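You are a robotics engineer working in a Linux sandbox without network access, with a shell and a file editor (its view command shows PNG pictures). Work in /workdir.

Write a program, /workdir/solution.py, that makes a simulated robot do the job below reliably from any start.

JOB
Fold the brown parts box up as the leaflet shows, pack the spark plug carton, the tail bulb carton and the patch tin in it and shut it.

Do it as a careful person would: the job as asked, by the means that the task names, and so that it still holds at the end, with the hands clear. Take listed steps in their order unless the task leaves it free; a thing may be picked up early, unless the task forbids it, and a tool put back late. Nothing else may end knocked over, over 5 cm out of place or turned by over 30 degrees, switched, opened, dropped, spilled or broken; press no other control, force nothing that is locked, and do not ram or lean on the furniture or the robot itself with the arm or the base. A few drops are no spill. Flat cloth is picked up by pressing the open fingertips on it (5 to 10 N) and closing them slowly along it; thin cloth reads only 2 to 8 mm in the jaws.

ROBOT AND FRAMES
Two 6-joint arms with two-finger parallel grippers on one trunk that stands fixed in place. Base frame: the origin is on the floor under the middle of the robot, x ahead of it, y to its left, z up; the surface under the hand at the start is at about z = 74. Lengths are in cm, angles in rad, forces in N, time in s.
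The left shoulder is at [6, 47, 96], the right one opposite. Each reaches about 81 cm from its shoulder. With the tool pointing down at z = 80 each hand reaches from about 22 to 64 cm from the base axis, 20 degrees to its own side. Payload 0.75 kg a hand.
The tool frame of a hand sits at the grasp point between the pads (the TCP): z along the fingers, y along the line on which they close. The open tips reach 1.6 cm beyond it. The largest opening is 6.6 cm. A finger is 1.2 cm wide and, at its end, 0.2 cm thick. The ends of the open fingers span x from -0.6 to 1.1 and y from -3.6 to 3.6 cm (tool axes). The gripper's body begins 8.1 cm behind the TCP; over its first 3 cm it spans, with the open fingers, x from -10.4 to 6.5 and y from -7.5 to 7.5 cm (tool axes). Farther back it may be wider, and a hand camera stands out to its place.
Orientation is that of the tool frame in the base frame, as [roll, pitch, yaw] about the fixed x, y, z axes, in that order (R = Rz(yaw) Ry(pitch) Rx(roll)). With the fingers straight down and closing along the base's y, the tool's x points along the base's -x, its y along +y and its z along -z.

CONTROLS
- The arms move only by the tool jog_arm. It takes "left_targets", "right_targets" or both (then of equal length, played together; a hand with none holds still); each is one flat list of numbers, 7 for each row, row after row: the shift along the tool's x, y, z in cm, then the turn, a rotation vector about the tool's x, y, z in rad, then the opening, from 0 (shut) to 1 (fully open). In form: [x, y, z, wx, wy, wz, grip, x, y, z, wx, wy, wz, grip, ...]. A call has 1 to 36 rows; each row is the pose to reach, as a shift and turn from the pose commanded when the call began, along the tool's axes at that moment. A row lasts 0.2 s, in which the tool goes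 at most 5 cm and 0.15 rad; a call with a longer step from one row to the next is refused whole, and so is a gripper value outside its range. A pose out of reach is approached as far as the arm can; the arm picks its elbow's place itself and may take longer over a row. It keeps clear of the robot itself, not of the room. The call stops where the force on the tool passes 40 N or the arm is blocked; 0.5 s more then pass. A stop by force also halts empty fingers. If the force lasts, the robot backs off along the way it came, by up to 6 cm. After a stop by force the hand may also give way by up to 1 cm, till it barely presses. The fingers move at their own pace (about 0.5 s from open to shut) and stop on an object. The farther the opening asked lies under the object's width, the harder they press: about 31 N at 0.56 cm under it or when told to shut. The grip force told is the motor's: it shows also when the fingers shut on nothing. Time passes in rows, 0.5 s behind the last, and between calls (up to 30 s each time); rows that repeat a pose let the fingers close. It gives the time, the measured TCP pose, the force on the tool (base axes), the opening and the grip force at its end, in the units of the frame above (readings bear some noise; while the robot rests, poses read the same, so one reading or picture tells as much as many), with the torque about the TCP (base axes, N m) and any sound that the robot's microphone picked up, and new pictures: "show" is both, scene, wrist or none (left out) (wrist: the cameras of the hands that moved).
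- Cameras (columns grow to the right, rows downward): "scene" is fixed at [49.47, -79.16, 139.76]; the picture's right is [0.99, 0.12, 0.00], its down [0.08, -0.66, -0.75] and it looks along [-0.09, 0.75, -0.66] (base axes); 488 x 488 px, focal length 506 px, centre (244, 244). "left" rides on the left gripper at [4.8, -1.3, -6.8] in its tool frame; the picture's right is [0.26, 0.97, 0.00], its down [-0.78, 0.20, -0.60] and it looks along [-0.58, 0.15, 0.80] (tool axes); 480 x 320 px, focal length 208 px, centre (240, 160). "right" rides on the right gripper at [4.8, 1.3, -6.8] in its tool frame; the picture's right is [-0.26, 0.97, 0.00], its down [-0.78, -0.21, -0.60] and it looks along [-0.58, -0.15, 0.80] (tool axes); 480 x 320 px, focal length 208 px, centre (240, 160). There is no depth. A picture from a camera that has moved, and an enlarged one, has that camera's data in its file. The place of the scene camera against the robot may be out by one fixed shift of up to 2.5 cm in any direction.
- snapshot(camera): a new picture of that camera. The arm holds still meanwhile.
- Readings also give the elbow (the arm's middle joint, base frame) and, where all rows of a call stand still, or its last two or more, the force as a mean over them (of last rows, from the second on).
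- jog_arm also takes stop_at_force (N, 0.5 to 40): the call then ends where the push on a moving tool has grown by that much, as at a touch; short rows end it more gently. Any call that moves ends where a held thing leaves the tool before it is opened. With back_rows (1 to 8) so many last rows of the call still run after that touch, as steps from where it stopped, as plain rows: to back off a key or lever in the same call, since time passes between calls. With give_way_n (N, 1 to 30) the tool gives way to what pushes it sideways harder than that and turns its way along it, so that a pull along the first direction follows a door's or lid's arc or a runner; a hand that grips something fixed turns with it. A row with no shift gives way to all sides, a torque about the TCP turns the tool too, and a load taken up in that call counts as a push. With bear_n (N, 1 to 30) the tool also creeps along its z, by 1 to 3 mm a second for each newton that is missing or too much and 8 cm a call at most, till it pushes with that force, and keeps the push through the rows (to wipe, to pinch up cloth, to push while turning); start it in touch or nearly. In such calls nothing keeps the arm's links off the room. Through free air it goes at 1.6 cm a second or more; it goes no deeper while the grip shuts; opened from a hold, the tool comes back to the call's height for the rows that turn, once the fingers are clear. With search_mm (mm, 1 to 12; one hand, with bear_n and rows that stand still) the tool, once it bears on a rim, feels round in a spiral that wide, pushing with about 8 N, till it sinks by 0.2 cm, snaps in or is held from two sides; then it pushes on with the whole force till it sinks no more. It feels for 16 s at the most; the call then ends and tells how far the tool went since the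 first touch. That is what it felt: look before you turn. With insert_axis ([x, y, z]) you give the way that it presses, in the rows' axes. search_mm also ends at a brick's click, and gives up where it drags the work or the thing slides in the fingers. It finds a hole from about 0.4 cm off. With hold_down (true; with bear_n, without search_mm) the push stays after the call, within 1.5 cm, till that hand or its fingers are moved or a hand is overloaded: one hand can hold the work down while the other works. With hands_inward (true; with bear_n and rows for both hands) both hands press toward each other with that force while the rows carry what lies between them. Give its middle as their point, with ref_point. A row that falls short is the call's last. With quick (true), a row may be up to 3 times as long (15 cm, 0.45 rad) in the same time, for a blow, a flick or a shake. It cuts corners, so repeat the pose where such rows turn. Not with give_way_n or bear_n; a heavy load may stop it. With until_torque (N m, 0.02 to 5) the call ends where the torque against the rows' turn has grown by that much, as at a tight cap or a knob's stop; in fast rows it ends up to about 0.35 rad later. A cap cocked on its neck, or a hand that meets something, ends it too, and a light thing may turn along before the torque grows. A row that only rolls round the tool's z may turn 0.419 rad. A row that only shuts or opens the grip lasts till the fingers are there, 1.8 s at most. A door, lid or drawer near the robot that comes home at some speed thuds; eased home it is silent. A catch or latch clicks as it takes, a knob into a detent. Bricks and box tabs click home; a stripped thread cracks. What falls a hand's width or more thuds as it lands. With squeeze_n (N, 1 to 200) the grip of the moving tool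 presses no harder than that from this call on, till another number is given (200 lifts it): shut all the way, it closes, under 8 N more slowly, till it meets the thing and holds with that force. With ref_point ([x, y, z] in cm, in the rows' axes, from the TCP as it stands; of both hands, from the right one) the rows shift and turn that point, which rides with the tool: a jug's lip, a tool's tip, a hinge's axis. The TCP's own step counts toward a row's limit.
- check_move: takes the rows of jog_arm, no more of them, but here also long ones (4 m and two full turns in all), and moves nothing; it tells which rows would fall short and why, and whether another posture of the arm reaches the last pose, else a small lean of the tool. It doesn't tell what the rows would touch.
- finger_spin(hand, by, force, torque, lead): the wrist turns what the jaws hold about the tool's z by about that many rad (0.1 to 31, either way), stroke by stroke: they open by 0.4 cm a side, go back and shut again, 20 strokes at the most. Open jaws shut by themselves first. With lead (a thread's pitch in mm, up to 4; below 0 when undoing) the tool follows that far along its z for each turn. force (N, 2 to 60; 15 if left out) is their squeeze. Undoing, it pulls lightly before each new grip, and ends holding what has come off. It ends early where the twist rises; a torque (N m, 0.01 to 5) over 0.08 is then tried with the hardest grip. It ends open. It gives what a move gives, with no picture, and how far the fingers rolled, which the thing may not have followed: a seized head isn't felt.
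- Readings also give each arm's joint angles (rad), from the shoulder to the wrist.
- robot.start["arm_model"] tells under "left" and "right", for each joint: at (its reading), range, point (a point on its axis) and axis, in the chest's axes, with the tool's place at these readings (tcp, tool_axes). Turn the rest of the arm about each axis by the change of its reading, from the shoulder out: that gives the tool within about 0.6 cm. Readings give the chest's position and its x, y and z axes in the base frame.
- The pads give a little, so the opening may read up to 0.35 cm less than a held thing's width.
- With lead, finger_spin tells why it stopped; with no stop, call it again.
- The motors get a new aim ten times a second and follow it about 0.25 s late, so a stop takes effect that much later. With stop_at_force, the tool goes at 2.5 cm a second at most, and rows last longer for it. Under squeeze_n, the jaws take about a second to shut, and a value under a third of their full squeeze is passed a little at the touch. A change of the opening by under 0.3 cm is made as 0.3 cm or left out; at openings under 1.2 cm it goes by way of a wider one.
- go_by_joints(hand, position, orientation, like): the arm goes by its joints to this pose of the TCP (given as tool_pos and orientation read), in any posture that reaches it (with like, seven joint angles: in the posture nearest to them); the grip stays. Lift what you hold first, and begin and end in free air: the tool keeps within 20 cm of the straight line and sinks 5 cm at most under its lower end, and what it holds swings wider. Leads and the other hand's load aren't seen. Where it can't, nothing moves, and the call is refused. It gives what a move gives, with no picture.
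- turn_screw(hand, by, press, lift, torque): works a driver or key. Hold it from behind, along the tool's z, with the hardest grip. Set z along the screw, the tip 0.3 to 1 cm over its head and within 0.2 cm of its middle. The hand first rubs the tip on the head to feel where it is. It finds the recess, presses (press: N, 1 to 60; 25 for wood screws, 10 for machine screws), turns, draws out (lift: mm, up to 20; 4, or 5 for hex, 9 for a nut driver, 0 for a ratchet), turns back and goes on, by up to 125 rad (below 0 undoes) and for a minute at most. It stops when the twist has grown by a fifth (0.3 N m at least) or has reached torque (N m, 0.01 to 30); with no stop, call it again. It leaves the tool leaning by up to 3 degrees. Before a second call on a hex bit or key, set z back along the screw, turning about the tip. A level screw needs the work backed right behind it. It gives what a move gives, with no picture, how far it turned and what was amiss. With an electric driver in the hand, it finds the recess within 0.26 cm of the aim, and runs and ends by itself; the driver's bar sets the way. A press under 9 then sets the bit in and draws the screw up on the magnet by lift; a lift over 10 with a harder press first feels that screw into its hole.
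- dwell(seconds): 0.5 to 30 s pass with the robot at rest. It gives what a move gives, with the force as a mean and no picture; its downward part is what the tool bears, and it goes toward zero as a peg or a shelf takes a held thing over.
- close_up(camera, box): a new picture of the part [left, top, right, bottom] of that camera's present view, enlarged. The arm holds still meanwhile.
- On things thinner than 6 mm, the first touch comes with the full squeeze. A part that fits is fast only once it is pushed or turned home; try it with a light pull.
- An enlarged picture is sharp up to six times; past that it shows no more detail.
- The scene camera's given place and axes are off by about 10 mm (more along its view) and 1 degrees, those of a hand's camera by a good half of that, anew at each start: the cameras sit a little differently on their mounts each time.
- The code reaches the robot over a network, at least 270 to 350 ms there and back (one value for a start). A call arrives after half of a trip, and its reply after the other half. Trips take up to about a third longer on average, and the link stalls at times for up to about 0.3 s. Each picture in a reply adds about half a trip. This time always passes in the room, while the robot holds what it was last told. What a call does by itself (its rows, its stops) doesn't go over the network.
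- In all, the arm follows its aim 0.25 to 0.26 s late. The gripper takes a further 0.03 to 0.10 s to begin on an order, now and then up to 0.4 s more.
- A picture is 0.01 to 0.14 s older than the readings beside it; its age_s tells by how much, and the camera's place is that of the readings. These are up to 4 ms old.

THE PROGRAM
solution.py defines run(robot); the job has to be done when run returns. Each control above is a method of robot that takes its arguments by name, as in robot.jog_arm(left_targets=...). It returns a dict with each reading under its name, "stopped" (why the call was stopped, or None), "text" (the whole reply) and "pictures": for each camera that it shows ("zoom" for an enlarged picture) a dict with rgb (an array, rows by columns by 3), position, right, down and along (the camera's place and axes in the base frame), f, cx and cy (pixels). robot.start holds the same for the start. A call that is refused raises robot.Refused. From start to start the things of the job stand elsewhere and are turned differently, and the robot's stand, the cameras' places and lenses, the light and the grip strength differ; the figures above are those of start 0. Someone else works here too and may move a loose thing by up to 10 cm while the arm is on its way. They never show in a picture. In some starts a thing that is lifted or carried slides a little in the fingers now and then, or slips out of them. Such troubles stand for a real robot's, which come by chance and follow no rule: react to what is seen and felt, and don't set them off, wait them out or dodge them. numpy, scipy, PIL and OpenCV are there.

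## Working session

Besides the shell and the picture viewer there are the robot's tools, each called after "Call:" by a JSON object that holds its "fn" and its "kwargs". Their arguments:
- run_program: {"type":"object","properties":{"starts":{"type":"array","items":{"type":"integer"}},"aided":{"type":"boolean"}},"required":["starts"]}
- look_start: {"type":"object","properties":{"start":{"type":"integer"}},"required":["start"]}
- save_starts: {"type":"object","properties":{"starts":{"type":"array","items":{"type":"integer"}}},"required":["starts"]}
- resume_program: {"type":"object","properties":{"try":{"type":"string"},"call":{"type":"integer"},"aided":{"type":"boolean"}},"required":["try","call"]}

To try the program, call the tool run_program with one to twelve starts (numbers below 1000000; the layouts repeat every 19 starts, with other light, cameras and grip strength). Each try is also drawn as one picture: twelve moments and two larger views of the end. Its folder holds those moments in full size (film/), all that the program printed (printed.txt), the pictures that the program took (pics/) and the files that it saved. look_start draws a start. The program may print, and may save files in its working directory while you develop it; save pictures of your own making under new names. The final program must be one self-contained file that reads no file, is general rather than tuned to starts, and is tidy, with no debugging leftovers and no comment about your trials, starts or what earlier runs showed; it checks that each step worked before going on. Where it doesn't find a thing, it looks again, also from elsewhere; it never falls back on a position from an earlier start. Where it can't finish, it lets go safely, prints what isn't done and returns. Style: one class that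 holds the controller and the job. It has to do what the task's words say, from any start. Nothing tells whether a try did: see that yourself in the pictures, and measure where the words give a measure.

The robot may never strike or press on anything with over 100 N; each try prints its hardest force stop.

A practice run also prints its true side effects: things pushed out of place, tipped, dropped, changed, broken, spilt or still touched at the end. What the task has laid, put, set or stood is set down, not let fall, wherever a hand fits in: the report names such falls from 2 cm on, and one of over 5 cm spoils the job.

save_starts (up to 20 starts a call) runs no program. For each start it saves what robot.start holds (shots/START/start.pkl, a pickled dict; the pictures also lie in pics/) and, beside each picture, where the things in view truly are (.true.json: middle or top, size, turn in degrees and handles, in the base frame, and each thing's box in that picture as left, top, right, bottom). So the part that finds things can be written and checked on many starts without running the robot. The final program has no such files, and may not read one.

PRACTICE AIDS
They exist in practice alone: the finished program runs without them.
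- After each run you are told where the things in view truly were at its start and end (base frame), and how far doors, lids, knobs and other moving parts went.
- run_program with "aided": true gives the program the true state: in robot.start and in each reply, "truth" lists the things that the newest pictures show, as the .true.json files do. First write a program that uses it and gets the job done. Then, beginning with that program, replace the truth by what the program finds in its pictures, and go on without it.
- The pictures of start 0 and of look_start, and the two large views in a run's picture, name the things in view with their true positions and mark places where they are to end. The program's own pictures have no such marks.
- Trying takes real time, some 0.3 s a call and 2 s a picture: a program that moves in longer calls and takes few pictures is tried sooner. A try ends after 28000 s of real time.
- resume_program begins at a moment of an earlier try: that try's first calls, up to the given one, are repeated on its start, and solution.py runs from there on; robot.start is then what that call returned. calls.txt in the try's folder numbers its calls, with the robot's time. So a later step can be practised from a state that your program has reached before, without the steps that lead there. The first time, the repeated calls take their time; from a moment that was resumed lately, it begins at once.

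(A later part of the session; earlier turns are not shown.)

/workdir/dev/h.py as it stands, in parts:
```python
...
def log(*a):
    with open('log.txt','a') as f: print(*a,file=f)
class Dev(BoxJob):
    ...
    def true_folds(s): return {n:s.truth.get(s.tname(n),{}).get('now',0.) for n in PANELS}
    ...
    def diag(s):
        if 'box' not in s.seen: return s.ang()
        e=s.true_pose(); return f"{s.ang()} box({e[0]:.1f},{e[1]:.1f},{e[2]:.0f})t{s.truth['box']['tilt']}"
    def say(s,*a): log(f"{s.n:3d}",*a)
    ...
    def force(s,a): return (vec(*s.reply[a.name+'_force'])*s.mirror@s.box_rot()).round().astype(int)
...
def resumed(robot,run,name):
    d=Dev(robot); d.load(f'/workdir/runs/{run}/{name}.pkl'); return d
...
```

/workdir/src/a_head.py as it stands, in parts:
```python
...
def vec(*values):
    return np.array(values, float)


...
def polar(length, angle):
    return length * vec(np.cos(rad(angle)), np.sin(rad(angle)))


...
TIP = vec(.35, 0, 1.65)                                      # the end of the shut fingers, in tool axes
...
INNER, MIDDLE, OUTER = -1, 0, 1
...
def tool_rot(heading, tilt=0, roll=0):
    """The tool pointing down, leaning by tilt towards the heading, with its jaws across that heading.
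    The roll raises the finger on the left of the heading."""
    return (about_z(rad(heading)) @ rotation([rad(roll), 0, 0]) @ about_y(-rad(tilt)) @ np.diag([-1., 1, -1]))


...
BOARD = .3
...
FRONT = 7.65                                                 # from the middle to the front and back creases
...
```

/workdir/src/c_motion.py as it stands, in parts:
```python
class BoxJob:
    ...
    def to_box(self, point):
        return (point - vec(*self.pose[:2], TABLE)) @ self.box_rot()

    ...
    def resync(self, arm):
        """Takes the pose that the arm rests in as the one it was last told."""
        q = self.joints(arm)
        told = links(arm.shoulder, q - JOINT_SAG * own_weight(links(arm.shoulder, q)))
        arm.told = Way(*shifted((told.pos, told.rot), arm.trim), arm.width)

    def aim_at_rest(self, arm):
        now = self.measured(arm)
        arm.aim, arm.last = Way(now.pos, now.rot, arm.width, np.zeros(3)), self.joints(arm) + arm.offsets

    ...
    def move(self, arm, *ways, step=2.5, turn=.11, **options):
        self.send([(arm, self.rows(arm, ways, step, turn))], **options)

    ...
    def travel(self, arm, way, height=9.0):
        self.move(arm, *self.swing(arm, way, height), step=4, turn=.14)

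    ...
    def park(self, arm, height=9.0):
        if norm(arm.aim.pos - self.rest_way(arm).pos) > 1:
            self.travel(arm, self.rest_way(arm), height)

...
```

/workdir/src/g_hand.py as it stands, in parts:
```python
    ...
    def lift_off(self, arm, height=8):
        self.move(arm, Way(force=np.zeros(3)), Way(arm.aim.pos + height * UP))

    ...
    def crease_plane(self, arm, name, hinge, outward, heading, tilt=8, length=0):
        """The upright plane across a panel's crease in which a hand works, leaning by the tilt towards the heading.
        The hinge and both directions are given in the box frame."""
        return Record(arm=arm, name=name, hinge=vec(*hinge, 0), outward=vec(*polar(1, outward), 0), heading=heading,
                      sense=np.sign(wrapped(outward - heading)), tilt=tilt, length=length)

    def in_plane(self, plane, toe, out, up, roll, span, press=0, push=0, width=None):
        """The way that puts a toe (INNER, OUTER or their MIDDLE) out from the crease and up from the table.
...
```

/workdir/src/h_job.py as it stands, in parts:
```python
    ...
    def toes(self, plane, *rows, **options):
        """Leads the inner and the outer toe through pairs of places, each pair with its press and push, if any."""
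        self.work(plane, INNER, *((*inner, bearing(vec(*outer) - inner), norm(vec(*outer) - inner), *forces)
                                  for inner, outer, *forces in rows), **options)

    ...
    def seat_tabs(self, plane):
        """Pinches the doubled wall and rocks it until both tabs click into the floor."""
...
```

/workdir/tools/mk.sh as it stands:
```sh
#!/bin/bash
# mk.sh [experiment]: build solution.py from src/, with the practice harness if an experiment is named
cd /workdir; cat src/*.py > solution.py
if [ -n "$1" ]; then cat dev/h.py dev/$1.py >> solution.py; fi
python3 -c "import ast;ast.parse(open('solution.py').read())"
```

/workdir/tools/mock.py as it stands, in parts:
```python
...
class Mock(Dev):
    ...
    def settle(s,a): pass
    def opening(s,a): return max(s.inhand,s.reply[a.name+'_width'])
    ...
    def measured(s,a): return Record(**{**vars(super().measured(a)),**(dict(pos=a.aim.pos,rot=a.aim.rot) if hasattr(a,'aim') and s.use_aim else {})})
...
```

```bash
cd /workdir; for r in $(ls runs | grep -E '^084_'); do echo -n "$r: "; grep -E '\[ *(-2.85 +8.1|-1.9 +4.5) ' runs/$r/log.txt | head -2 | sed -E 's/.* F //; s/ +/ /g; s/box.*//; s/(nbe|fbe)=[-0-9\/?]+ ?//g' | tr '\n' '>' ; echo; done; for r in 084_start27 084_start23; do sed -n '/== *fold_sides/,/done fold_sides/p' runs/$r/log.txt | grep -E 'look .*side|\[ *-?[0-9.]+ +0.3 +38' | sed -E 's/ +/ /g; s/pose.*share//; s/box.*//' | cut -c1-170; done
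```

```text
084_start22: [ 4 -7 3] front=91 top=39 inner=10 ns=87 nfe=97 fs=84 ffe=94 >[-5 4 6] front=89 top=98 inner=51 ns=91 nfe=90 fs=91 ffe=90 >
084_start23: [ 4 -4 3] front=91 top=34 inner=10 ns=87 nfe=92 fs=84 ffe=92 >[-4 5 8] front=88 top=97 inner=39 ns=90 nfe=90 fs=91 ffe=90 >
084_start24: [ 3 -4 2] front=90 top=17 inner=28 ns=81 nfe=92 fs=87 ffe=90 >[-6 4 8] front=87 top=90 inner=44 ns=90 nfe=89 fs=90 ffe=89 >
084_start25: [ 3 -6 3] front=91 top=38 inner=16 ns=86 nfe=99 fs=84 ffe=96 >[-5 2 11] front=90 top=98 inner=44 ns=90 nfe=92 fs=90 ffe=92 >
084_start26: [ 3 -5 4] front=90 top=23 inner=25 ns=87 nfe=90 fs=87 ffe=90 >[-5 4 9] front=88 top=97 inner=34 ns=90 nfe=90 fs=90 ffe=90 >
084_start27: [ 3 -6 4] front=91 top=14 inner=37 ns=86 nfe=92 fs=83 ffe=91 >[-3 2 17] front=90 top=39 inner=89 ns=86 nfe=90 fs=84 ffe=92 >
084_start28: [ 3 -5 4] front=91 top=37 inner=10 ns=86 nfe=92 fs=87 ffe=91 >[-4 3 9] front=88 top=98 inner=40 ns=90 nfe=90 fs=90 ffe=90 >
084_start29: [ 3 -7 4] front=91 top=21 inner=27 ns=89 nfe=90 fs=88 ffe=90 >[-5 3 10] front=88 top=97 inner=35 ns=90 nfe=90 fs=90 ffe=90 >
084_start32: [ 3 -5 3] front=90 top=34 inner=13 ns=87 nfe=90 fs=88 ffe=90 >[-3 3 9] front=88 top=98 inner=41 ns=90 nfe=90 fs=90 ffe=90 >
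084_start34: [ 3 -6 4] front=91 top=18 inner=33 ns=84 nfe=98 fs=85 ffe=100 >[-5 2 8] front=88 top=97 inner=44 ns=90 nfe=90 fs=90 ffe=90 >
084_start36: [ 4 -6 3] front=90 top=19 inner=30 ns=86 nfe=90 fs=86 ffe=90 >[-2 2 5] front=88 top=97 inner=49 ns=90 nfe=90 fs=90 ffe=90 >
084_start37: [ 3 -7 3] front=91 top=34 inner=18 ns=86 nfe=94 fs=85 ffe=92 >[-7 1 9] front=89 top=98 inner=47 ns=90 nfe=90 fs=90 ffe=90 >
 93 look ('near side',) moved 0.2  0.99 [150, 135, 128] 
 98 l [-0.94 0.3 38. 5.96 16.83 0. 5.16] in [-0.69 0.34] out [3.46 3.55] w 5.24 sh 0.3 F [ 5 -7 23] 
103 look ('near side',) moved 0.1  0.99 [151, 135, 125] 
113 l [-0.96 0.3 38. 5.97 16.83 0. 5.17] in [-0.66 0.37] out [3.26 3.35] w 4.93 sh 0.3 F [ 4 -5 21] ns=16 
118 look ('near side',) moved 0.3  0.99 [145, 129, 121] ns=15/16
123 l [-0.77 0.3 38. 5.54 16.83 0. 4.74] in [-0.19 0.36] out [3.68 3.32] w 4.87 sh 0.3 F [ 6 -7 23] ns=55 
143 look ('near side',) moved 0.2  0.99 [147, 130, 119] ns=29/29
147 l [-1.21 0.3 38. 5.03 16.83 0. 4.23] in [-0.52 0.39] out [2.91 3.05] w 4.34 sh 0.4 F [ 7 -8 22] ns=73 
153 look ('near side',) moved 0.9  0.99 [149, 128, 114] ns=41/40
158 l [-1.66 0.3 38. 1.27 16.83 0. 1.17] in [-1.61 0.41] out [-0.68 1.13] w 1.18 sh 0.8 F [ 8 -10 28] ns=132 
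163 look ('near side',) moved 0.9  0.99 [179, 174, 121] ns=80/78
167 l [-4.45 0.3 38. 2.62 16.83 0. 2.52] in [-4.32 0.4 ] out [-2.29 1.99] w 2.58 sh 0.6 F [ 5 -7 26] ns=144 nfe=-20 nbe=-20 
188 look ('near side',) moved 0.3  0.98 [187, 187, 187] ns=85/86 nfe=-10/-10 nbe=-9/-10
204 look ('far side',) moved 0.2  0.98 [136, 119, 106] ns=85/86 nfe=-10/-10 nbe=-9/-10
210 l [-0.8 0.3 38. 5.85 16.83 0. 5.05] in [-0.79 0.22] out [3.1 3.2] w 4.9 sh 0.2 F [ 4 -2 19] ns=86 nfe=-10 nbe=-10 fs=4 
215 look ('far side',) moved 0.1  0.98 [138, 121, 105] ns=85/86 nfe=-10/-10 nbe=-9/-10 fs=5/4
224 l [-0.57 0.3 38. 5.64 16.83 0. 4.84] in [-0.26 0.32] out [3.51 3.23] w 4.76 sh 0.2 F [-2 2 16] ns=85 nfe=-10 nbe=-10 fs=39 
229 look ('far side',) moved 0.7  0.98 [135, 116, 102] ns=85/85 nfe=-10/-10 nbe=-9/-10 fs=18/18
236 l [-1.04 0.3 38. 5.54 16.83 0. 4.74] in [-0.56 0.2 ] out [3.03 2.97] w 4.54 sh 0.4 F [-2 1 18] ns=85 nfe=-10 nbe=-10 fs=28 
241 look ('far side',) moved 1.2  0.98 [130, 109, 100] ns=84/85 nfe=-10/-10 nbe=-9/-10 fs=25/24
246 l [-1.35 0.3 38. 5.36 16.83 0. 4.56] in [-1.01 0.24] out [2.63 3.04] w 4.59 sh 0.2 F [-3 3 17] ns=85 nfe=-10 nbe=-10 fs=74 
251 look ('far side',) moved 0.8  0.98 [121, 105, 86] ns=85/85 nfe=-10/-10 nbe=-9/-10 fs=43/41
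257 l [-1.87 0.3 38. 1.37 16.83 0. 1.27] in [-1.61 0.17] out [-0.65 0.9 ] w 1.2 sh 0.6 F [-4 0 16] ns=85 nfe=-10 nbe=-10 fs=120 
262 look ('far side',) moved 2.1  0.98 [92, 82, 60] ns=86/85 nfe=-11/-10 nbe=-9/-10 fs=68/67
278 look ('far side',) moved 0.1  0.98 [112, 109, 91] ns=84/85 nfe=-10/-10 nbe=-9/-10 fs=68/67
284 l [-3.71 0.3 38. 2.21 16.83 0. 2.11] in [-3.34 0.31] out [-1.63 1.64] w 2.16 sh 1.1 F [-4 2 17] ns=85 nfe=-10 nbe=-10 fs=139 ffe=-8 fbe=-8 
289 look ('far side',) moved 0.3  1.00 [106, 103, 79] ns=84/85 nfe=-10/-10 nbe=-9/-10 fs=84/83
129 look ('near side',) moved 0.1  0.99 [144, 104, 85] 
135 l [-0.67 0.3 38. 5.76 16.83 0. 4.96] in [-0.31 0.34] out [3.38 3.17] w 4.65 sh 0.4 F [ 5 -6 21] ns=11 
140 look ('near side',) moved 0.2  0.99 [143, 99, 82] ns=12/11
144 l [-0.68 0.3 38. 5.58 16.83 0. 4.78] in [-0.36 0.33] out [3.62 3.4 ] w 5.02 sh 0.2 F [ 8 -8 23] ns=51 
150 look ('near side',) moved 0.8  0.99 [112, 81, 69] ns=27/27
156 l [-0.97 0.3 38. 5.1 16.83 0. 4.3 ] in [-0.52 0.3 ] out [3.03 3.07] w 4.5 sh 0.4 F [ 8 -9 25] ns=71 
177 look ('near side',) moved 0.1  0.99 [111, 95, 79] ns=40/39
182 l [-1.42 0.3 38. 4.24 16.83 0. 3.44] in [-1.05 0.24] out [1.49 2.2 ] w 3.21 sh 0.3 F [ 6 -8 24] ns=99 
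187 look ('near side',) moved 0.2  0.99 [113, 93, 86] ns=57/56
194 l [-2.43 0.3 38. 1.59 16.83 0. 1.49] in [-2.14 0.33] out [-1.25 1.02] w 1.12 sh 0.7 F [ 3 -3 26] ns=120 
199 look ('near side',) moved 1.6  0.99 [124, 126, 88] ns=70/69 nfe=-3/-1
205 l [-3.31 0.3 38. 1.98 16.83 0. 1.88] in [-3.15 0.33] out [-1.58 1.56] w 1.99 sh 0.8 F [ 8 -9 25] ns=142 nfe=-16 nbe=-16 
224 look ('near side',) moved 0.2  1.00 [176, 177, 137] ns=80/84 nfe=-5/-4 nbe=-4/-4
230 l [-4.14 0.3 38. 2.08 16.83 0. 1.98] in [-3.97 0.28] out [-2.24 1.63] w 2.19 sh 1.0 F [ 7 -8 25] ns=148 nfe=-29 nbe=-29 
235 look ('near side',) moved 0.1  1.00 [131, 181, 181] ns=87/89 nfe=-20/-20 nbe=-20/-20
252 look ('far side',) moved 0.2  0.95 [180, 143, 140] ns=88/89 nfe=-20/-20 nbe=-20/-20
256 l [-0.88 0.3 38. 5.92 16.83 0. 5.12] in [-0.76 0.24] out [3.29 3.36] w 5.11 sh 0.2 F [-2 1 16] ns=89 nfe=-20 nbe=-20 
275 look ('far side',) moved 0.2  0.94 [167, 131, 127] ns=88/89 nfe=-20/-20 nbe=-20/-20
280 l [-0.9 0.3 38. 5.92 16.83 0. 5.12] in [-0.67 0.37] out [3.37 3.47] w 5.09 sh 0.3 F [-1 0 17] ns=89 nfe=-20 nbe=-20 fs=4 
285 look ('far side',) moved 0.2  0.93 [166, 130, 124] ns=88/89 nfe=-20/-20 nbe=-20/-20 fs=4/4
292 l [-1.22 0.3 38. 6.09 16.83 0. 5.29] in [-0.98 0.37] out [3.3 3.66] w 5.4 sh 0.2 F [-3 0 16] ns=89 nfe=-20 nbe=-20 fs=46 
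297 look ('far side',) moved 0.9  0.92 [161, 130, 115] ns=88/89 nfe=-19/-20 nbe=-20/-20 fs=24/23
303 l [-1.24 0.3 38. 5.36 16.83 0. 4.56] in [-0.89 0.37] out [2.72 3.13] w 4.54 sh 0.4 F [-6 3 13] ns=88 nfe=-20 nbe=-20 fs=69 
308 look ('far side',) moved 1.5  0.87 [124, 100, 88] ns=89/88 nfe=-18/-20 nbe=-18/-20 fs=40/37
313 l [-1.92 0.3 38. 1.39 16.83 0. 1.29] in [-1.64 0.41] out [-0.67 1.15] w 1.22 sh 0.9 F [-5 3 16] ns=88 nfe=-20 nbe=-20 fs=134 
334 look ('far side',) moved 0.1  0.92 [145, 144, 97] ns=86/88 nfe=-18/-20 nbe=-20/-20 fs=80/79
340 l [-4.53 0.3 38. 2.66 16.83 0. 2.56] in [-4.03 0.48] out [-1.91 2.13] w 2.68 sh 1.0 F [-5 2 19] ns=88 nfe=-20 nbe=-20 fs=140 ffe=-11 fbe=-11 
345 look ('far side',) moved 0.4  0.91 [144, 143, 134] ns=87/88 nfe=-17/-20 nbe=-20/-20 fs=85/84
```

```bash
cd /workdir; cat > dev/x4.py <<'EOF'
def roll_over(self, plane):
    arc = [(polar(r, angle), polar(r, angle) + off) for r, angle, off in ((9,37,(3.7,-4.1)),(8.6,50,(2.7,-3)),(8,60,(1.5,-1.75)),(7.3,70,(1.5,-1.75)),(6.7,80,(1.5,-1.75)))]
    self.toes(plane, arc[0])
    self.settle(plane.arm)
    self.toes(plane, *arc[1:], step=1, squeeze_n=30)
    for row in (((0,6.5),(1.5,4.75),0,2), ((-1.25, 6.45), (.25, 4.7), 3, 5), ((-1.5, 5.8), (.25, 4.3), 8, 4), ((-1.75, 5.2), (.25, 4.0), 13, 3), ((-1.9, 4.5), (.2, 3.3), 15, 3)):
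        self.toes(plane, row, step=.4, turn=.07, rest=2)
    self.toes(plane, ((-3.5, 3.4), (.4, 2.4), 4), step=.5, turn=.07)
    if self.true_folds()['top']<70: return
    self.lift_off(self.lid_arm, 10)
    self.park(self.lid_arm)
    self.toes(plane, ((-4.1, 2.7), (.4, 2.3)), ((-3.5, 1.6), (.4, 1.5)), ((-2.5, .9), (.4, .9)), step=.7, turn=.07)
    self.seat_tabs(plane); print(self.clicks, self.diag())
Dev.roll_over=roll_over
def run(robot):
    d=resumed(robot,'084_start27','fold_ears'); d.reply=robot.start; d.n=412
    for a in d.arms: a.width=d.opening(a); d.resync(a); d.aim_at_rest(a)
    d.pose=vec(37.5,-1.1,178.8); d.folds.update(front=33,inner=21)
    d.roll_over(d.crease_plane(d.front_arm, "front", (-.4, -FRONT), -90, 180, 2))
EOF
tools/mk.sh x4; cat > tools/last.sh <<'EOF'
#!/bin/bash
# last.sh [n] [width]: compact log of the newest run
r=$(ls /workdir/runs | tail -1); echo $r
sed -E 's/ +/ /g; s/(nbe|fbe)=[-0-9\/?]+ ?//g; s/\[ /[/g; s/ \]/]/g; s/sh -?[0-9.]+ //; s/stopped in row//' /workdir/runs/$r/log.txt | cut -c1-${2:-170} | head -${1:-20}
EOF
chmod +x tools/last.sh
```

```text
(no output)
```

Call:
{"fn": "resume_program", "kwargs": {"try": "084_start27", "call": 412, "aided": true}}

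```text
start 27: the program ran to its end; ended at 1005 s after 10 calls; force stops 0; side effects: kit box is still touched; kit box inner is still touched; picture: runs/088_start27/film.png
truly, at the start (base frame, cm): brown parts box middle [41.2, -2.1, 74.1], turned -157.0 degrees; spark plug carton middle [38.1, 38.7, 75.2], turned 15.0 degrees; brown parts box inside top [41.3, -2.2, 74.3], turned -157.0 degrees; tail bulb carton middle [47.7, 28.5, 75.3], turned -175.0 degrees; patch tin middle [49.1, -41.9, 75.0], turned 65.0 degrees; brown parts box inner wall middle [35.0, 12.7, 74.1], turned to -0.0 degrees (shut 90.0, open 0.0); brown parts box wall top middle [36.1, 10.0, 74.1], turned to -0.0 degrees (shut 90.0, open 0.0); brown parts box right side middle [29.9, -6.8, 74.1], turned to 0.0 degrees (shut 90.0, open 0.0); brown parts box front wall middle [37.2, 7.4, 74.1], turned to -0.0 degrees (shut 90.0, open 0.0); brown parts box right back ear middle [33.9, -16.1, 74.1], turned to 0.0 degrees (shut 90.0, open 0.0); brown parts box left front ear middle [48.5, 12.1, 74.1], turned to -0.0 degrees (shut 90.0, open 0.0); brown parts box back wall middle [45.1, -11.5, 74.1], turned to -0.0 degrees (shut 90.0, open 0.0); brown parts box right front ear middle [26.0, 2.7, 74.1], turned to -0.0 degrees (shut 90.0, open 0.0); brown parts box right lid wing middle [38.7, -25.0, 74.1], turned to 0.0 degrees (shut 90.0, open 0.0); brown parts box lid middle [48.9, -20.4, 74.1], turned to 0.0 degrees (shut 90.0, open 0.0); brown parts box left side middle [52.5, 2.7, 74.1], turned to 0.0 degrees (shut 90.0, open 0.0)
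truly, at the end (base frame, cm): brown parts box middle [36.9, -1.0, 74.1], turned 179.0 degrees; spark plug carton middle [43.6, 47.4, 75.2], turned 0.0 degrees; brown parts box inside top [36.9, -1.1, 74.3], turned 179.0 degrees; tail bulb carton middle [53.0, 47.5, 75.3], turned -180.0 degrees; patch tin middle [49.1, -41.9, 75.0], turned 65.0 degrees; brown parts box wall top middle [37.0, 3.8, 78.6], turned to 63.2 degrees (shut 90.0, open 0.0); brown parts box front wall middle [37.0, 5.4, 76.4], turned to 119.5 degrees (shut 90.0, open 0.0); brown parts box inner wall middle [37.0, 1.4, 77.2], turned to 29.9 degrees (shut 90.0, open 0.0); brown parts box back wall middle [36.7, -11.2, 74.2], turned to 0.0 degrees (shut 90.0, open 0.0); brown parts box left front ear middle [47.6, 3.4, 76.7], turned to 162.7 degrees (shut 90.0, open 0.0); brown parts box left back ear middle [45.9, -8.6, 77.9], turned to 86.8 degrees (shut 90.0, open 0.0); brown parts box right back ear middle [27.7, -8.2, 77.9], turned to 87.9 degrees (shut 90.0, open 0.0); brown parts box left side middle [48.2, -1.2, 76.1], turned to 50.5 degrees (shut 90.0, open 0.0); brown parts box right side middle [25.6, -0.8, 76.1], turned to 50.6 degrees (shut 90.0, open 0.0); brown parts box right front ear middle [26.4, 3.8, 76.7], turned to 162.7 degrees (shut 90.0, open 0.0); brown parts box lid middle [36.5, -20.9, 74.2], turned to -0.0 degrees (shut 90.0, open 0.0)
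truly, parts that move: brown parts box inner wall turns from 90 (shut) to 0 (open) degrees: -0 at the start, -0 to 29.9 on the way, 29.9 at the end; brown parts box wall top turns from 90 (shut) to 0 (open) degrees: -0 at the start, -0 to 63.2 on the way, 63.2 at the end; brown parts box right side turns from 90 (shut) to 0 (open) degrees: 0 at the start, 0 to 86.3 on the way, 50.6 at the end; brown parts box front wall turns from 90 (shut) to 0 (open) degrees: -0 at the start, -0 to 119.5 on the way, 119.5 at the end; brown parts box right back ear turns from 90 (shut) to 0 (open) degrees: 0 at the start, 0 to 87.9 on the way, 87.9 at the end; brown parts box left front ear turns from 90 (shut) to 0 (open) degrees: -0 at the start, -0 to 162.7 on the way, 162.7 at the end; brown parts box back wall turns from 90 (shut) to 0 (open) degrees: -0 at the start, -0 to -0 on the way, 0 at the end; brown parts box right front ear turns from 90 (shut) to 0 (open) degrees: -0 at the start, -0 to 162.7 on the way, 162.7 at the end
```

```bash
cd /workdir; tools/last.sh 18
```

```text
088_start27
413 l [7.19 5.42 -47.94 5.52] in [7.43 4.84] out [11.18 0.72] w 5.57 F [2 0 1] front=32 inner=19 ns=86 nfe=88 fs=83 ffe=86 box(36.9,-0.9,179)t0
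416 l [1.16 6.6 -49.4 2.3] in [1.6 6.33] out [3.06 4.63] w 2.24 F [2 -3 1] front=75 top=2 inner=20 ns=86 nfe=88 fs=83 ffe=87 box(36.9,-0.9,179)t0
417 l [0. 6.5 -49.4 2.3 0. 2.] in [-0.04 6.32] out [1.41 4.62] w 2.24 F [2 -5 4] front=90 top=4 inner=20 ns=86 nfe=90 fs=83 ffe=90 box(36.9,-0.9,179)t0
418 l [-1.25 6.45 -49.4 2.3 3. 5.] in [-1.2 6.21] out [0.26 4.51] w 2.24 F [-1 -6 3] front=100 top=7 inner=24 ns=75 nfe=144 fs=70 ffe=132 box(36.9,-1.0,179)t0
419 l [-1.5 5.8 -40.6 2.3 8. 4.] in [-1.87 6.07] out [-0.1 4.53] w 2.35 F [-1 -5 13] front=106 top=12 inner=24 ns=68 nfe=152 fs=68 ffe=150 box(36.9,-1.0,179)t0
420 l [-1.75 5.2 -30.96 2.33 13. 3.] in [-2.18 5.87] out [-0.16 4.61] w 2.38 F [0 -2 19] front=109 top=13 inner=25 ns=64 nfe=152 fs=64 ffe=152 box(36.9,-1.0,179)t0
421 l [-1.9 4.5 -29.74 2.42 15. 3.] in [-2.57 5.76] out [-0.51 4.51] w 2.41 F [0 -3 22] front=113 top=16 inner=25 ns=59 nfe=155 fs=59 ffe=154 box(36.9,-1.0,179)t0
422 l [-3.5 3.4 -14.38 4.03 4.] in [-4.32 4.02] out [-0.35 2.92] w 4.12 F [1 1 10] front=119 top=63 inner=30 ns=51 nfe=163 fs=51 ffe=163 box(36.9,-1.0,179)t0
```

```bash
cd /workdir; cat > dev/x4.py <<'EOF'
def roll_over(self, plane):
    arc = [(polar(9, angle), polar(9, angle) + (3.7, -4.1)) for angle in (37, 50, 60, 70, 80, 90, 100)]
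    self.toes(plane, arc[0])
    self.settle(plane.arm)
    self.toes(plane, *arc[1:], step=1, squeeze_n=30)
    for row in (((-2.85, 8.1), (.6, 4.1)), ((-3.5, 6.75), (.4, 3.9)), ((-3.4, 5.9), (.3, 3.9)), ((-2.7, 6), (.3, 4.15), 3, 1),
                  ((-1.9, 6), (.2, 4.5), 6, 3), ((-1.9, 5.6), (.25, 4.1), 10, 3),((-1.9, 5.2), (.25, 3.75), 14, 3), ((-1.9, 4.5), (.2, 3.1), 17, 3)):
        self.toes(plane, row, step=.4, turn=.07, rest=2)
Dev.roll_over=roll_over
def run(robot):
    d=resumed(robot,'084_start27','fold_ears'); d.reply=robot.start; d.n=412
    for a in d.arms: a.width=d.opening(a); d.resync(a); d.aim_at_rest(a)
    d.pose=vec(37.5,-1.1,178.8); d.folds.update(front=33,inner=21)
    d.roll_over(d.crease_plane(d.front_arm, "front", (-.4, -FRONT), -90, 180, 2))
EOF
tools/mk.sh x4
```

```text
(no output)
```

Call:
{"fn": "resume_program", "kwargs": {"try": "084_start27", "call": 412, "aided": true}}

```text
start 27: the program ran to its end; ended at 1009 s after 13 calls; force stops 0; side effects: kit box is still touched; kit box front is still touched; kit box inner is still touched; picture: runs/089_start27/film.png
truly, at the start (base frame, cm): brown parts box middle [41.2, -2.1, 74.1], turned -157.0 degrees; spark plug carton middle [38.1, 38.7, 75.2], turned 15.0 degrees; brown parts box inside top [41.3, -2.2, 74.3], turned -157.0 degrees; tail bulb carton middle [47.7, 28.5, 75.3], turned -175.0 degrees; patch tin middle [49.1, -41.9, 75.0], turned 65.0 degrees; brown parts box inner wall middle [35.0, 12.7, 74.1], turned to -0.0 degrees (shut 90.0, open 0.0); brown parts box wall top middle [36.1, 10.0, 74.1], turned to -0.0 degrees (shut 90.0, open 0.0); brown parts box right side middle [29.9, -6.8, 74.1], turned to 0.0 degrees (shut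 90.0, open 0.0); brown parts box front wall middle [37.2, 7.4, 74.1], turned to -0.0 degrees (shut 90.0, open 0.0); brown parts box right back ear middle [33.9, -16.1, 74.1], turned to 0.0 degrees (shut 90.0, open 0.0); brown parts box left front ear middle [48.5, 12.1, 74.1], turned to -0.0 degrees (shut 90.0, open 0.0); brown parts box back wall middle [45.1, -11.5, 74.1], turned to -0.0 degrees (shut 90.0, open 0.0); brown parts box right front ear middle [26.0, 2.7, 74.1], turned to -0.0 degrees (shut 90.0, open 0.0); brown parts box right lid wing middle [38.7, -25.0, 74.1], turned to 0.0 degrees (shut 90.0, open 0.0); brown parts box lid middle [48.9, -20.4, 74.1], turned to 0.0 degrees (shut 90.0, open 0.0); brown parts box left side middle [52.5, 2.7, 74.1], turned to 0.0 degrees (shut 90.0, open 0.0)
truly, at the end (base frame, cm): brown parts box middle [36.9, -0.9, 74.1], turned 179.0 degrees; spark plug carton middle [43.6, 47.4, 75.2], turned 0.0 degrees; brown parts box inside top [36.9, -1.1, 74.3], turned 179.0 degrees; tail bulb carton middle [53.0, 47.5, 75.3], turned -180.0 degrees; patch tin middle [49.1, -41.9, 75.0], turned 65.0 degrees; brown parts box wall top middle [37.0, 6.5, 79.2], turned to 92.4 degrees (shut 90.0, open 0.0); brown parts box inner wall middle [37.0, 4.9, 77.1], turned to 57.6 degrees (shut 90.0, open 0.0); brown parts box left front ear middle [43.8, 6.3, 76.7], turned to 89.5 degrees (shut 90.0, open 0.0); brown parts box back wall middle [36.7, -11.2, 74.2], turned to 0.0 degrees (shut 90.0, open 0.0); brown parts box left back ear middle [43.6, -8.5, 76.7], turned to 86.8 degrees (shut 90.0, open 0.0); brown parts box right back ear middle [29.9, -8.3, 76.7], turned to 87.9 degrees (shut 90.0, open 0.0); brown parts box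 left side middle [46.6, -1.1, 76.7], turned to 89.3 degrees (shut 90.0, open 0.0); brown parts box right side middle [27.2, -0.8, 76.7], turned to 89.3 degrees (shut 90.0, open 0.0); brown parts box lid middle [36.6, -20.9, 74.1], turned to -0.0 degrees (shut 90.0, open 0.0); brown parts box left lid wing middle [47.7, -21.4, 74.2], turned to 0.2 degrees (shut 90.0, open 0.0); brown parts box right lid wing middle [25.4, -21.0, 74.2], turned to 0.1 degrees (shut 90.0, open 0.0)
truly, parts that move: brown parts box inner wall turns from 90 (shut) to 0 (open) degrees: -0 at the start, -0 to 57.8 on the way, 57.6 at the end; brown parts box wall top turns from 90 (shut) to 0 (open) degrees: -0 at the start, -0 to 92.4 on the way, 92.4 at the end; brown parts box right side turns from 90 (shut) to 0 (open) degrees: 0 at the start, 0 to 89.3 on the way, 89.3 at the end; brown parts box front wall turns from 90 (shut) to 0 (open) degrees: -0 at the start, -0 to 91.2 on the way, 88.4 at the end; brown parts box right back ear turns from 90 (shut) to 0 (open) degrees: 0 at the start, 0 to 87.9 on the way, 87.9 at the end; brown parts box left front ear turns from 90 (shut) to 0 (open) degrees: -0 at the start, -0 to 96.8 on the way, 89.5 at the end; brown parts box back wall turns from 90 (shut) to 0 (open) degrees: -0 at the start, -0 to -0 on the way, 0 at the end; brown parts box right front ear turns from 90 (shut) to 0 (open) degrees: -0 at the start, -0 to 104.5 on the way, 89.5 at the end
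```

```bash
cd /workdir; tools/last.sh 18
```

```text
089_start27
413 l [7.19 5.42 -47.94 5.52] in [7.43 4.84] out [11.18 0.72] w 5.57 F [2 0 1] front=32 inner=19 ns=86 nfe=88 fs=83 ffe=86 box(36.9,-0.9,179)t0
416 l [-1.56 8.86 -47.94 5.52] in [-1.37 8.65] out [2.36 4.55] w 5.54 F [2 -3 1] front=90 top=5 inner=24 ns=86 nfe=90 fs=83 ffe=90 box(36.9,-0.9,179)t0
417 l [-2.85 8.1 -49.22 5.28] in [-2.49 7.8] out [0.96 3.85] w 5.24 F [3 -5 4] front=91 top=15 inner=39 ns=86 nfe=98 fs=83 ffe=93 box(36.9,-0.9,179)t0
418 l [-3.5 6.75 -36.16 4.83] in [-3.26 6.83] out [0.64 3.96] w 4.84 F [3 -6 5] front=91 top=30 inner=43 ns=86 nfe=104 fs=83 ffe=97 box(36.9,-0.9,179)t0
419 l [-3.4 5.9 -28.39 4.21] in [-3.38 6.18] out [0.35 4.11] w 4.26 F [2 -4 5] front=91 top=41 inner=44 ns=86 nfe=102 fs=83 ffe=96 box(36.9,-0.9,179)t0
420 l [-2.7 6. -31.66 3.52 3. 1.] in [-2.98 6.28] out [0.05 4.38] w 3.58 F [-4 3 3] front=90 top=40 inner=44 ns=86 nfe=92 fs=83 ffe=94 box(36.9,-0.9,179)t0
421 l [-1.9 6. -35.54 2.58 6. 3.] in [-2.17 6.04] out [0.02 4.47] w 2.69 F [-6 1 4] front=91 top=41 inner=43 ns=85 nfe=97 fs=83 ffe=95 box(36.9,-1.0,179)t0
422 l [-1.9 5.6 -34.9 2.62 10. 3.] in [-2.13 5.74] out [0.09 4.17] w 2.72 F [-4 1 11] front=90 top=50 inner=47 ns=85 nfe=92 fs=83 ffe=95 box(36.9,-1.0,179)t0
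423 l [-1.9 5.2 -34. 2.59 14. 3.] in [-1.99 4.79] out [0.25 3.29] w 2.69 F [-5 0 10] front=87 top=72 inner=54 ns=87 nfe=89 fs=87 ffe=89 box(36.9,-1.0,179)t0
424 STOPPED  4 (left hand): the held thing left the tool; the comman [[-0.8, -0.2, 1.4], [-1.5, -1.5, 4.9]]
425 l [-1.9 4.5 -33.69 2.52 17. 3.] in [-1.97 3.4] out [0.17 2.02] w 2.55 F [-3 2 9] front=88 top=92 inner=58 ns=89 nfe=90 fs=89 ffe=90 box(36.9,-0.9,179)t0
```

```bash
cd /workdir; cat > dev/x4.py <<'EOF'
def crease_top(self):
    arm, start = self.front_arm, self.folds["front"] + 3
    def way(angle, radius, press=0, push=0):
        (out, up), (inward, down) = polar(radius, angle), polar(press, angle)
        return self.way(arm, (0, -FRONT - out, up + BOARD / 2), tool_rot(self.pose[2] + 90, 100 - angle), 0, (0, inward + push, -down))
    def mv(*w,**k):
        self.move(arm,*w,**k); now=self.measured(arm); self.say('tip',self.to_box(now.pos+now.rot@TIP)+(0,FRONT,0),self.force(arm),self.diag())
    self.travel(arm, way(start, 9))
    self.settle(arm)
    mv(way(start, 5.9), way(start, 5.8, 6), step=.7, rest=2)
    mv(*(way(angle, 5.8, 8, 1.5) for angle in np.linspace(start + 5, 93, 6)), step=.7, rest=2)
    mv(way(94, 5.7, 16, 2), step=.4, rest=2)
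    mv(way(95, 5.5, 22, 2), step=.4, rest=2)
    mv(way(95, 5.3, 26, 2), step=.4, rest=2)
    mv(way(93, 5.6, 6), way(70, 6), way(60, 10), step=1)
Dev.crease_top=crease_top
def run(robot):
    d=resumed(robot,'084_start27','fold_ears'); d.reply=robot.start; d.n=456
    for a in d.arms: a.width=d.opening(a); d.resync(a); d.aim_at_rest(a)
    d.pose=vec(37.3,-.2,179.9); d.folds.update(front=44,top=56,inner=42)
    d.crease_top()
    if d.true_folds()['top']<45: return
    plane=d.crease_plane(d.front_arm, "front", (-.4, -FRONT), -90, 180, 2)
    d.travel(d.front_arm, d.in_plane(plane, OUTER, 13, 8, -25, 5), 12)
    d.roll_over(plane); d.seat_tabs(plane); print(d.clicks,d.diag())
EOF
tools/mk.sh x4
```

```text
(no output)
```

Call:
{"fn": "resume_program", "kwargs": {"try": "084_start27", "call": 456, "aided": true}}

```text
start 27: the program crashed; ended at 1091 s after 9 calls; force stops 1, the hardest at 42 N; side effects: kit box is still touched; kit box roll is still touched; kit box inner is still touched; picture: runs/090_start27/film.png
truly, at the start (base frame, cm): brown parts box middle [41.2, -2.1, 74.1], turned -157.0 degrees; spark plug carton middle [38.1, 38.7, 75.2], turned 15.0 degrees; brown parts box inside top [41.3, -2.2, 74.3], turned -157.0 degrees; tail bulb carton middle [47.7, 28.5, 75.3], turned -175.0 degrees; patch tin middle [49.1, -41.9, 75.0], turned 65.0 degrees; brown parts box inner wall middle [35.0, 12.7, 74.1], turned to -0.0 degrees (shut 90.0, open 0.0); brown parts box wall top middle [36.1, 10.0, 74.1], turned to -0.0 degrees (shut 90.0, open 0.0); brown parts box right side middle [29.9, -6.8, 74.1], turned to 0.0 degrees (shut 90.0, open 0.0); brown parts box front wall middle [37.2, 7.4, 74.1], turned to -0.0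 degrees (shut 90.0, open 0.0); brown parts box right back ear middle [33.9, -16.1, 74.1], turned to 0.0 degrees (shut 90.0, open 0.0); brown parts box left front ear middle [48.5, 12.1, 74.1], turned to -0.0 degrees (shut 90.0, open 0.0); brown parts box back wall middle [45.1, -11.5, 74.1], turned to -0.0 degrees (shut 90.0, open 0.0); brown parts box right front ear middle [26.0, 2.7, 74.1], turned to -0.0 degrees (shut 90.0, open 0.0); brown parts box right lid wing middle [38.7, -25.0, 74.1], turned to 0.0 degrees (shut 90.0, open 0.0); brown parts box lid middle [48.9, -20.4, 74.1], turned to 0.0 degrees (shut 90.0, open 0.0); brown parts box left side middle [52.5, 2.7, 74.1], turned to 0.0 degrees (shut 90.0, open 0.0)
truly, at the end (base frame, cm): brown parts box middle [36.8, 0.0, 74.1], turned 180.0 degrees; spark plug carton middle [43.6, 47.4, 75.2], turned 0.0 degrees; brown parts box inside top [36.8, -0.2, 74.3], turned 180.0 degrees; tail bulb carton middle [53.0, 47.5, 75.3], turned -180.0 degrees; patch tin middle [49.1, -41.9, 75.0], turned 65.0 degrees; brown parts box wall top middle [36.9, 7.4, 79.5], turned to 43.3 degrees (shut 90.0, open 0.0); brown parts box inner wall middle [36.9, 4.7, 79.2], turned to 58.1 degrees (shut 90.0, open 0.0); brown parts box front wall middle [36.9, 7.7, 76.7], turned to 90.2 degrees (shut 90.0, open 0.0); brown parts box right front ear middle [30.0, 7.3, 76.9], turned to 91.1 degrees (shut 90.0, open 0.0); brown parts box back wall middle [36.8, -10.2, 74.2], turned to 0.0 degrees (shut 90.0, open 0.0); brown parts box left front ear middle [43.9, 7.2, 77.0], turned to 92.7 degrees (shut 90.0, open 0.0); brown parts box left back ear middle [43.9, -7.5, 77.0], turned to 86.4 degrees (shut 90.0, open 0.0);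 brown parts box right back ear middle [29.9, -7.4, 76.9], turned to 87.6 degrees (shut 90.0, open 0.0); brown parts box left side middle [46.7, 0.0, 76.7], turned to 84.3 degrees (shut 90.0, open 0.0); brown parts box right side middle [27.0, 0.0, 76.7], turned to 86.3 degrees (shut 90.0, open 0.0); brown parts box lid middle [36.8, -19.9, 74.2], turned to -0.0 degrees (shut 90.0, open 0.0)
truly, parts that move: brown parts box inner wall turns from 90 (shut) to 0 (open) degrees: -0 at the start, -0 to 124.9 on the way, 58.1 at the end; brown parts box wall top turns from 90 (shut) to 0 (open) degrees: -0 at the start, -0 to 59.9 on the way, 43.3 at the end; brown parts box right side turns from 90 (shut) to 0 (open) degrees: 0 at the start, 0 to 87.9 on the way, 86.3 at the end; brown parts box front wall turns from 90 (shut) to 0 (open) degrees: -0 at the start, -0 to 91 on the way, 90.2 at the end; brown parts box right back ear turns from 90 (shut) to 0 (open) degrees: 0 at the start, 0 to 87.9 on the way, 87.6 at the end; brown parts box left front ear turns from 90 (shut) to 0 (open) degrees: -0 at the start, -0 to 95.6 on the way, 92.7 at the end; brown parts box back wall turns from 90 (shut) to 0 (open) degrees: -0 at the start, -1.9 to -0 on the way, 0 at the end; brown parts box right front ear turns from 90 (shut) to 0 (open) degrees: -0 at the start, -0 to 100.9 on the way, 91.1 at the end
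Traceback (most recent call last):
  File "solution.py", line 1583, in run
    d.crease_top()
    ~~~~~~~~~~~~^^
  File "solution.py", line 1577, in crease_top
    mv(way(93, 5.6, 6), way(70, 6), way(60, 10), step=1)
    ~~^^^^^^^^^^^^^^^^^^^^^^^^^^^^^^^^^^^^^^^^^^^^^^^^^^
  File "solution.py", line 1569, in mv
    self.move(arm,*w,**k); now=self.measured(arm); self.say('tip',self.to_box(now.pos+now.rot@TIP)+(0,FRONT,0),self.force(arm),self.diag())
    ~~~~~~~~~^^^^^^^^^^^^
  File "solution.py", line 557, in move
    self.send([(arm, self.rows(arm, ways, step, turn))], **options)
    ~~~~~~~~~^^^^^^^^^^^^^^^^^^^^^^^^^^^^^^^^^^^^^^^^^^^^^^^^^^^^^^
  File "solution.py", line 553, in send
    raise Miss("the hand was stopped")
<run_path>.Miss: the hand was stopped
```

```bash
cd /workdir; tools/last.sh 22
```

```text
090_start27
460 tip [0.31 -3.98 4.34] [3 -11 13] front=47 top=36 inner=70 ns=86 nfe=88 fs=83 ffe=86 box(36.8,0.0,180)t0
461 tip [0.26 0.09 5.92] [6 -8 14] front=91 top=44 inner=67 ns=86 nfe=100 fs=83 ffe=95 box(36.8,0.0,180)t0
462 tip [0.35 0.15 5.86] [4 -6 20] front=91 top=47 inner=64 ns=86 nfe=100 fs=84 ffe=95 box(36.8,0.0,180)t0
463 tip [0.24 0.15 5.9] [6 -7 28] front=91 top=50 inner=58 ns=86 nfe=100 fs=84 ffe=95 box(36.8,0.0,180)t0
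464 tip [0.27 0.13 5.84] [2 -1 38] front=91 top=55 inner=52 ns=86 nfe=100 fs=84 ffe=96 box(36.8,0.0,180)t0
465 STOPPED  2 (left hand): the force on the tool passed its limit a [[-1.0, 2.2, 5.7], [-2.2, -0.2, 4.6]]
```

```bash
cd /workdir; cat > dev/x4.py <<'EOF'
def run(robot):
    d=resumed(robot,'084_start27','fold_ears'); d.reply=robot.start; d.n=456
    for a in d.arms: a.width=d.opening(a); d.resync(a); d.aim_at_rest(a)
    d.pose=vec(37.3,-.2,179.9); d.folds.update(front=44,top=56,inner=42)
    plane=d.crease_plane(d.front_arm, "front", (-.4, -FRONT), -90, 180, 2)
    arc = [((6, 8.9), (10.1, 4)), ((2.9, 8.9), (7, 4)), ((-.1, 8), (4, 3.1)), ((-2.6, 7.6), (.7, 3.6))]
    d.toes(plane, arc[0]); d.settle(plane.arm); d.toes(plane, *arc[1:], step=1, squeeze_n=30)
    for row in (((-3.5, 6.75), (.4, 3.9)), ((-3.4, 5.9), (.3, 3.9)), ((-2.7, 6), (.3, 4.15), 3, 1), ((-1.9, 6), (.2, 4.5), 3, 2), ((-1.2, 6), (.2, 4.6), 4, 2),
                ((-1.1, 5.6), (.6, 4.2), 10, 0), ((-1.0, 5.2), (.7, 3.8), 14, -1), ((-1.0, 4.8), (.7, 3.4), 17, -1), ((-1.0, 4.4), (.7, 3), 17, -1)):
        d.toes(plane, row, step=.4, turn=.07, rest=2)
EOF
tools/mk.sh x4
```

```text
(no output)
```

Call:
{"fn": "resume_program", "kwargs": {"try": "084_start27", "call": 456, "aided": true}}

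```text
start 27: the program ran to its end; ended at 1094 s after 12 calls; force stops 0; side effects: kit box is still touched; kit box inner is still touched; picture: runs/091_start27/film.png
truly, at the start (base frame, cm): brown parts box middle [41.2, -2.1, 74.1], turned -157.0 degrees; spark plug carton middle [38.1, 38.7, 75.2], turned 15.0 degrees; brown parts box inside top [41.3, -2.2, 74.3], turned -157.0 degrees; tail bulb carton middle [47.7, 28.5, 75.3], turned -175.0 degrees; patch tin middle [49.1, -41.9, 75.0], turned 65.0 degrees; brown parts box inner wall middle [35.0, 12.7, 74.1], turned to -0.0 degrees (shut 90.0, open 0.0); brown parts box wall top middle [36.1, 10.0, 74.1], turned to -0.0 degrees (shut 90.0, open 0.0); brown parts box right side middle [29.9, -6.8, 74.1], turned to 0.0 degrees (shut 90.0, open 0.0); brown parts box front wall middle [37.2, 7.4, 74.1], turned to -0.0 degrees (shut 90.0, open 0.0); brown parts box right back ear middle [33.9, -16.1, 74.1], turned to 0.0 degrees (shut 90.0, open 0.0); brown parts box left front ear middle [48.5, 12.1, 74.1], turned to -0.0 degrees (shut 90.0, open 0.0); brown parts box back wall middle [45.1, -11.5, 74.1], turned to -0.0 degrees (shut 90.0, open 0.0); brown parts box right front ear middle [26.0, 2.7, 74.1], turned to -0.0 degrees (shut 90.0, open 0.0); brown parts box right lid wing middle [38.7, -25.0, 74.1], turned to 0.0 degrees (shut 90.0, open 0.0); brown parts box lid middle [48.9, -20.4, 74.1], turned to 0.0 degrees (shut 90.0, open 0.0); brown parts box left side middle [52.5, 2.7, 74.1], turned to 0.0 degrees (shut 90.0, open 0.0)
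truly, at the end (base frame, cm): brown parts box middle [36.8, 0.0, 74.1], turned -180.0 degrees; spark plug carton middle [43.6, 47.4, 75.2], turned 0.0 degrees; brown parts box inside top [36.8, -0.1, 74.3], turned -180.0 degrees; tail bulb carton middle [53.0, 47.5, 75.3], turned -180.0 degrees; patch tin middle [49.1, -41.9, 75.0], turned 65.0 degrees; brown parts box wall top middle [36.8, 7.6, 79.5], turned to 51.1 degrees (shut 90.0, open 0.0); brown parts box inner wall middle [36.8, 6.0, 77.5], turned to 99.1 degrees (shut 90.0, open 0.0); brown parts box right front ear middle [29.9, 7.4, 76.9], turned to 89.3 degrees (shut 90.0, open 0.0); brown parts box back wall middle [36.8, -10.2, 74.1], turned to 0.0 degrees (shut 90.0, open 0.0); brown parts box left back ear middle [43.8, -7.5, 76.9], turned to 86.4 degrees (shut 90.0, open 0.0); brown parts box right back ear middle [29.8, -7.4, 76.9], turned to 87.6 degrees (shut 90.0, open 0.0); brown parts box left side middle [46.6, 0.0, 76.7], turned to 86.6 degrees (shut 90.0, open 0.0); brown parts box right side middle [27.0, 0.0, 76.7], turned to 86.7 degrees (shut 90.0, open 0.0); brown parts box lid middle [36.8, -19.9, 74.1], turned to -0.0 degrees (shut 90.0, open 0.0); brown parts box left lid wing middle [47.9, -20.2, 74.2], turned to 0.2 degrees (shut 90.0, open 0.0); brown parts box right lid wing middle [25.7, -20.2, 74.2], turned to 0.1 degrees (shut 90.0, open 0.0)
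truly, parts that move: brown parts box inner wall turns from 90 (shut) to 0 (open) degrees: -0 at the start, -0 to 99.1 on the way, 99.1 at the end; brown parts box wall top turns from 90 (shut) to 0 (open) degrees: -0 at the start, -0 to 51.1 on the way, 51.1 at the end; brown parts box right side turns from 90 (shut) to 0 (open) degrees: 0 at the start, 0 to 86.7 on the way, 86.7 at the end; brown parts box front wall turns from 90 (shut) to 0 (open) degrees: -0 at the start, -0 to 88.2 on the way, 88.2 at the end; brown parts box right back ear turns from 90 (shut) to 0 (open) degrees: 0 at the start, 0 to 87.6 on the way, 87.6 at the end; brown parts box left front ear turns from 90 (shut) to 0 (open) degrees: -0 at the start, -0 to 89.3 on the way, 89.3 at the end; brown parts box back wall turns from 90 (shut) to 0 (open) degrees: -0 at the start, -0 to -0 on the way, 0 at the end; brown parts box right front ear turns from 90 (shut) to 0 (open) degrees: -0 at the start, -0 to 89.4 on the way, 89.3 at the end
```

```bash
cd /workdir; tools/last.sh 22
```

```text
091_start27
457 l [6. 8.9 -50.08 6.39] in [6.15 8.25] out [10.31 3.37] w 6.41 F [1 1 1] front=47 top=32 inner=70 ns=86 nfe=88 fs=83 ffe=86 box(36.8,0.0,180)t0
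459 l [-2.6 7.6 -50.48 5.19] in [-2.12 7.25] out [1.22 3.26] w 5.21 F [2 -4 2] front=71 top=32 inner=70 ns=86 nfe=88 fs=83 ffe=86 box(36.8,0.0,180)t0
460 l [-3.5 6.75 -36.16 4.83] in [-3.01 6.17] out [0.91 3.34] w 4.84 F [0 -1 -4] front=76 top=32 inner=70 ns=86 nfe=88 fs=83 ffe=87 box(36.8,0.0,180)t0
461 l [-3.4 5.9 -28.39 4.21] in [-2.97 5.59] out [0.7 3.62] w 4.17 F [2 -2 2] front=81 top=33 inner=73 ns=86 nfe=88 fs=83 ffe=88 box(36.8,0.0,180)t0
462 l [-2.7 6. -31.66 3.52 3. 1.] in [-2.4 5.33] out [0.6 3.53] w 3.5 F [-3 1 -1] front=83 top=35 inner=76 ns=86 nfe=89 fs=83 ffe=88 box(36.8,0.0,180)t0
463 l [-1.9 6. -35.54 2.58 3. 2.] in [-1.74 5.25] out [0.32 3.81] w 2.52 F [-4 0 -1] front=87 top=37 inner=82 ns=86 nfe=89 fs=83 ffe=89 box(36.8,0.0,180)t0
464 l [-1.2 6. -45. 1.98 4. 2.] in [-1.09 5.31] out [0.22 4.04] w 1.82 F [-2 0 2] front=88 top=38 inner=96 ns=86 nfe=89 fs=84 ffe=89 box(36.8,0.0,180)t0
465 l [-1.1 5.6 -39.47 2.2 10. 0.] in [-1.17 4.88] out [0.65 3.39] w 2.35 F [-2 3 8] front=88 top=46 inner=97 ns=86 nfe=89 fs=86 ffe=89 box(36.8,0.0,180)t0
466 l [-1. 5.2 -39.47 2.2 14. -1.] in [-1.25 4.81] out [0.62 3.29] w 2.41 F [-2 6 13] front=88 top=47 inner=97 ns=86 nfe=89 fs=86 ffe=89 box(36.8,0.0,180)t0
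467 l [-1. 4.8 -39.47 2.2 17. -1.] in [-1.29 4.83] out [0.62 3.27] w 2.46 F [-2 8 18] front=88 top=49 inner=97 ns=86 nfe=89 fs=86 ffe=89 box(36.8,0.0,180)t0
468 l [-1. 4.4 -39.47 2.2 17. -1.] in [-1.39 4.58] out [0.54 3.] w 2.49 F [-2 7 19] front=88 top=51 inner=99 ns=87 nfe=89 fs=87 ffe=89 box(36.8,0.0,180)t0
```

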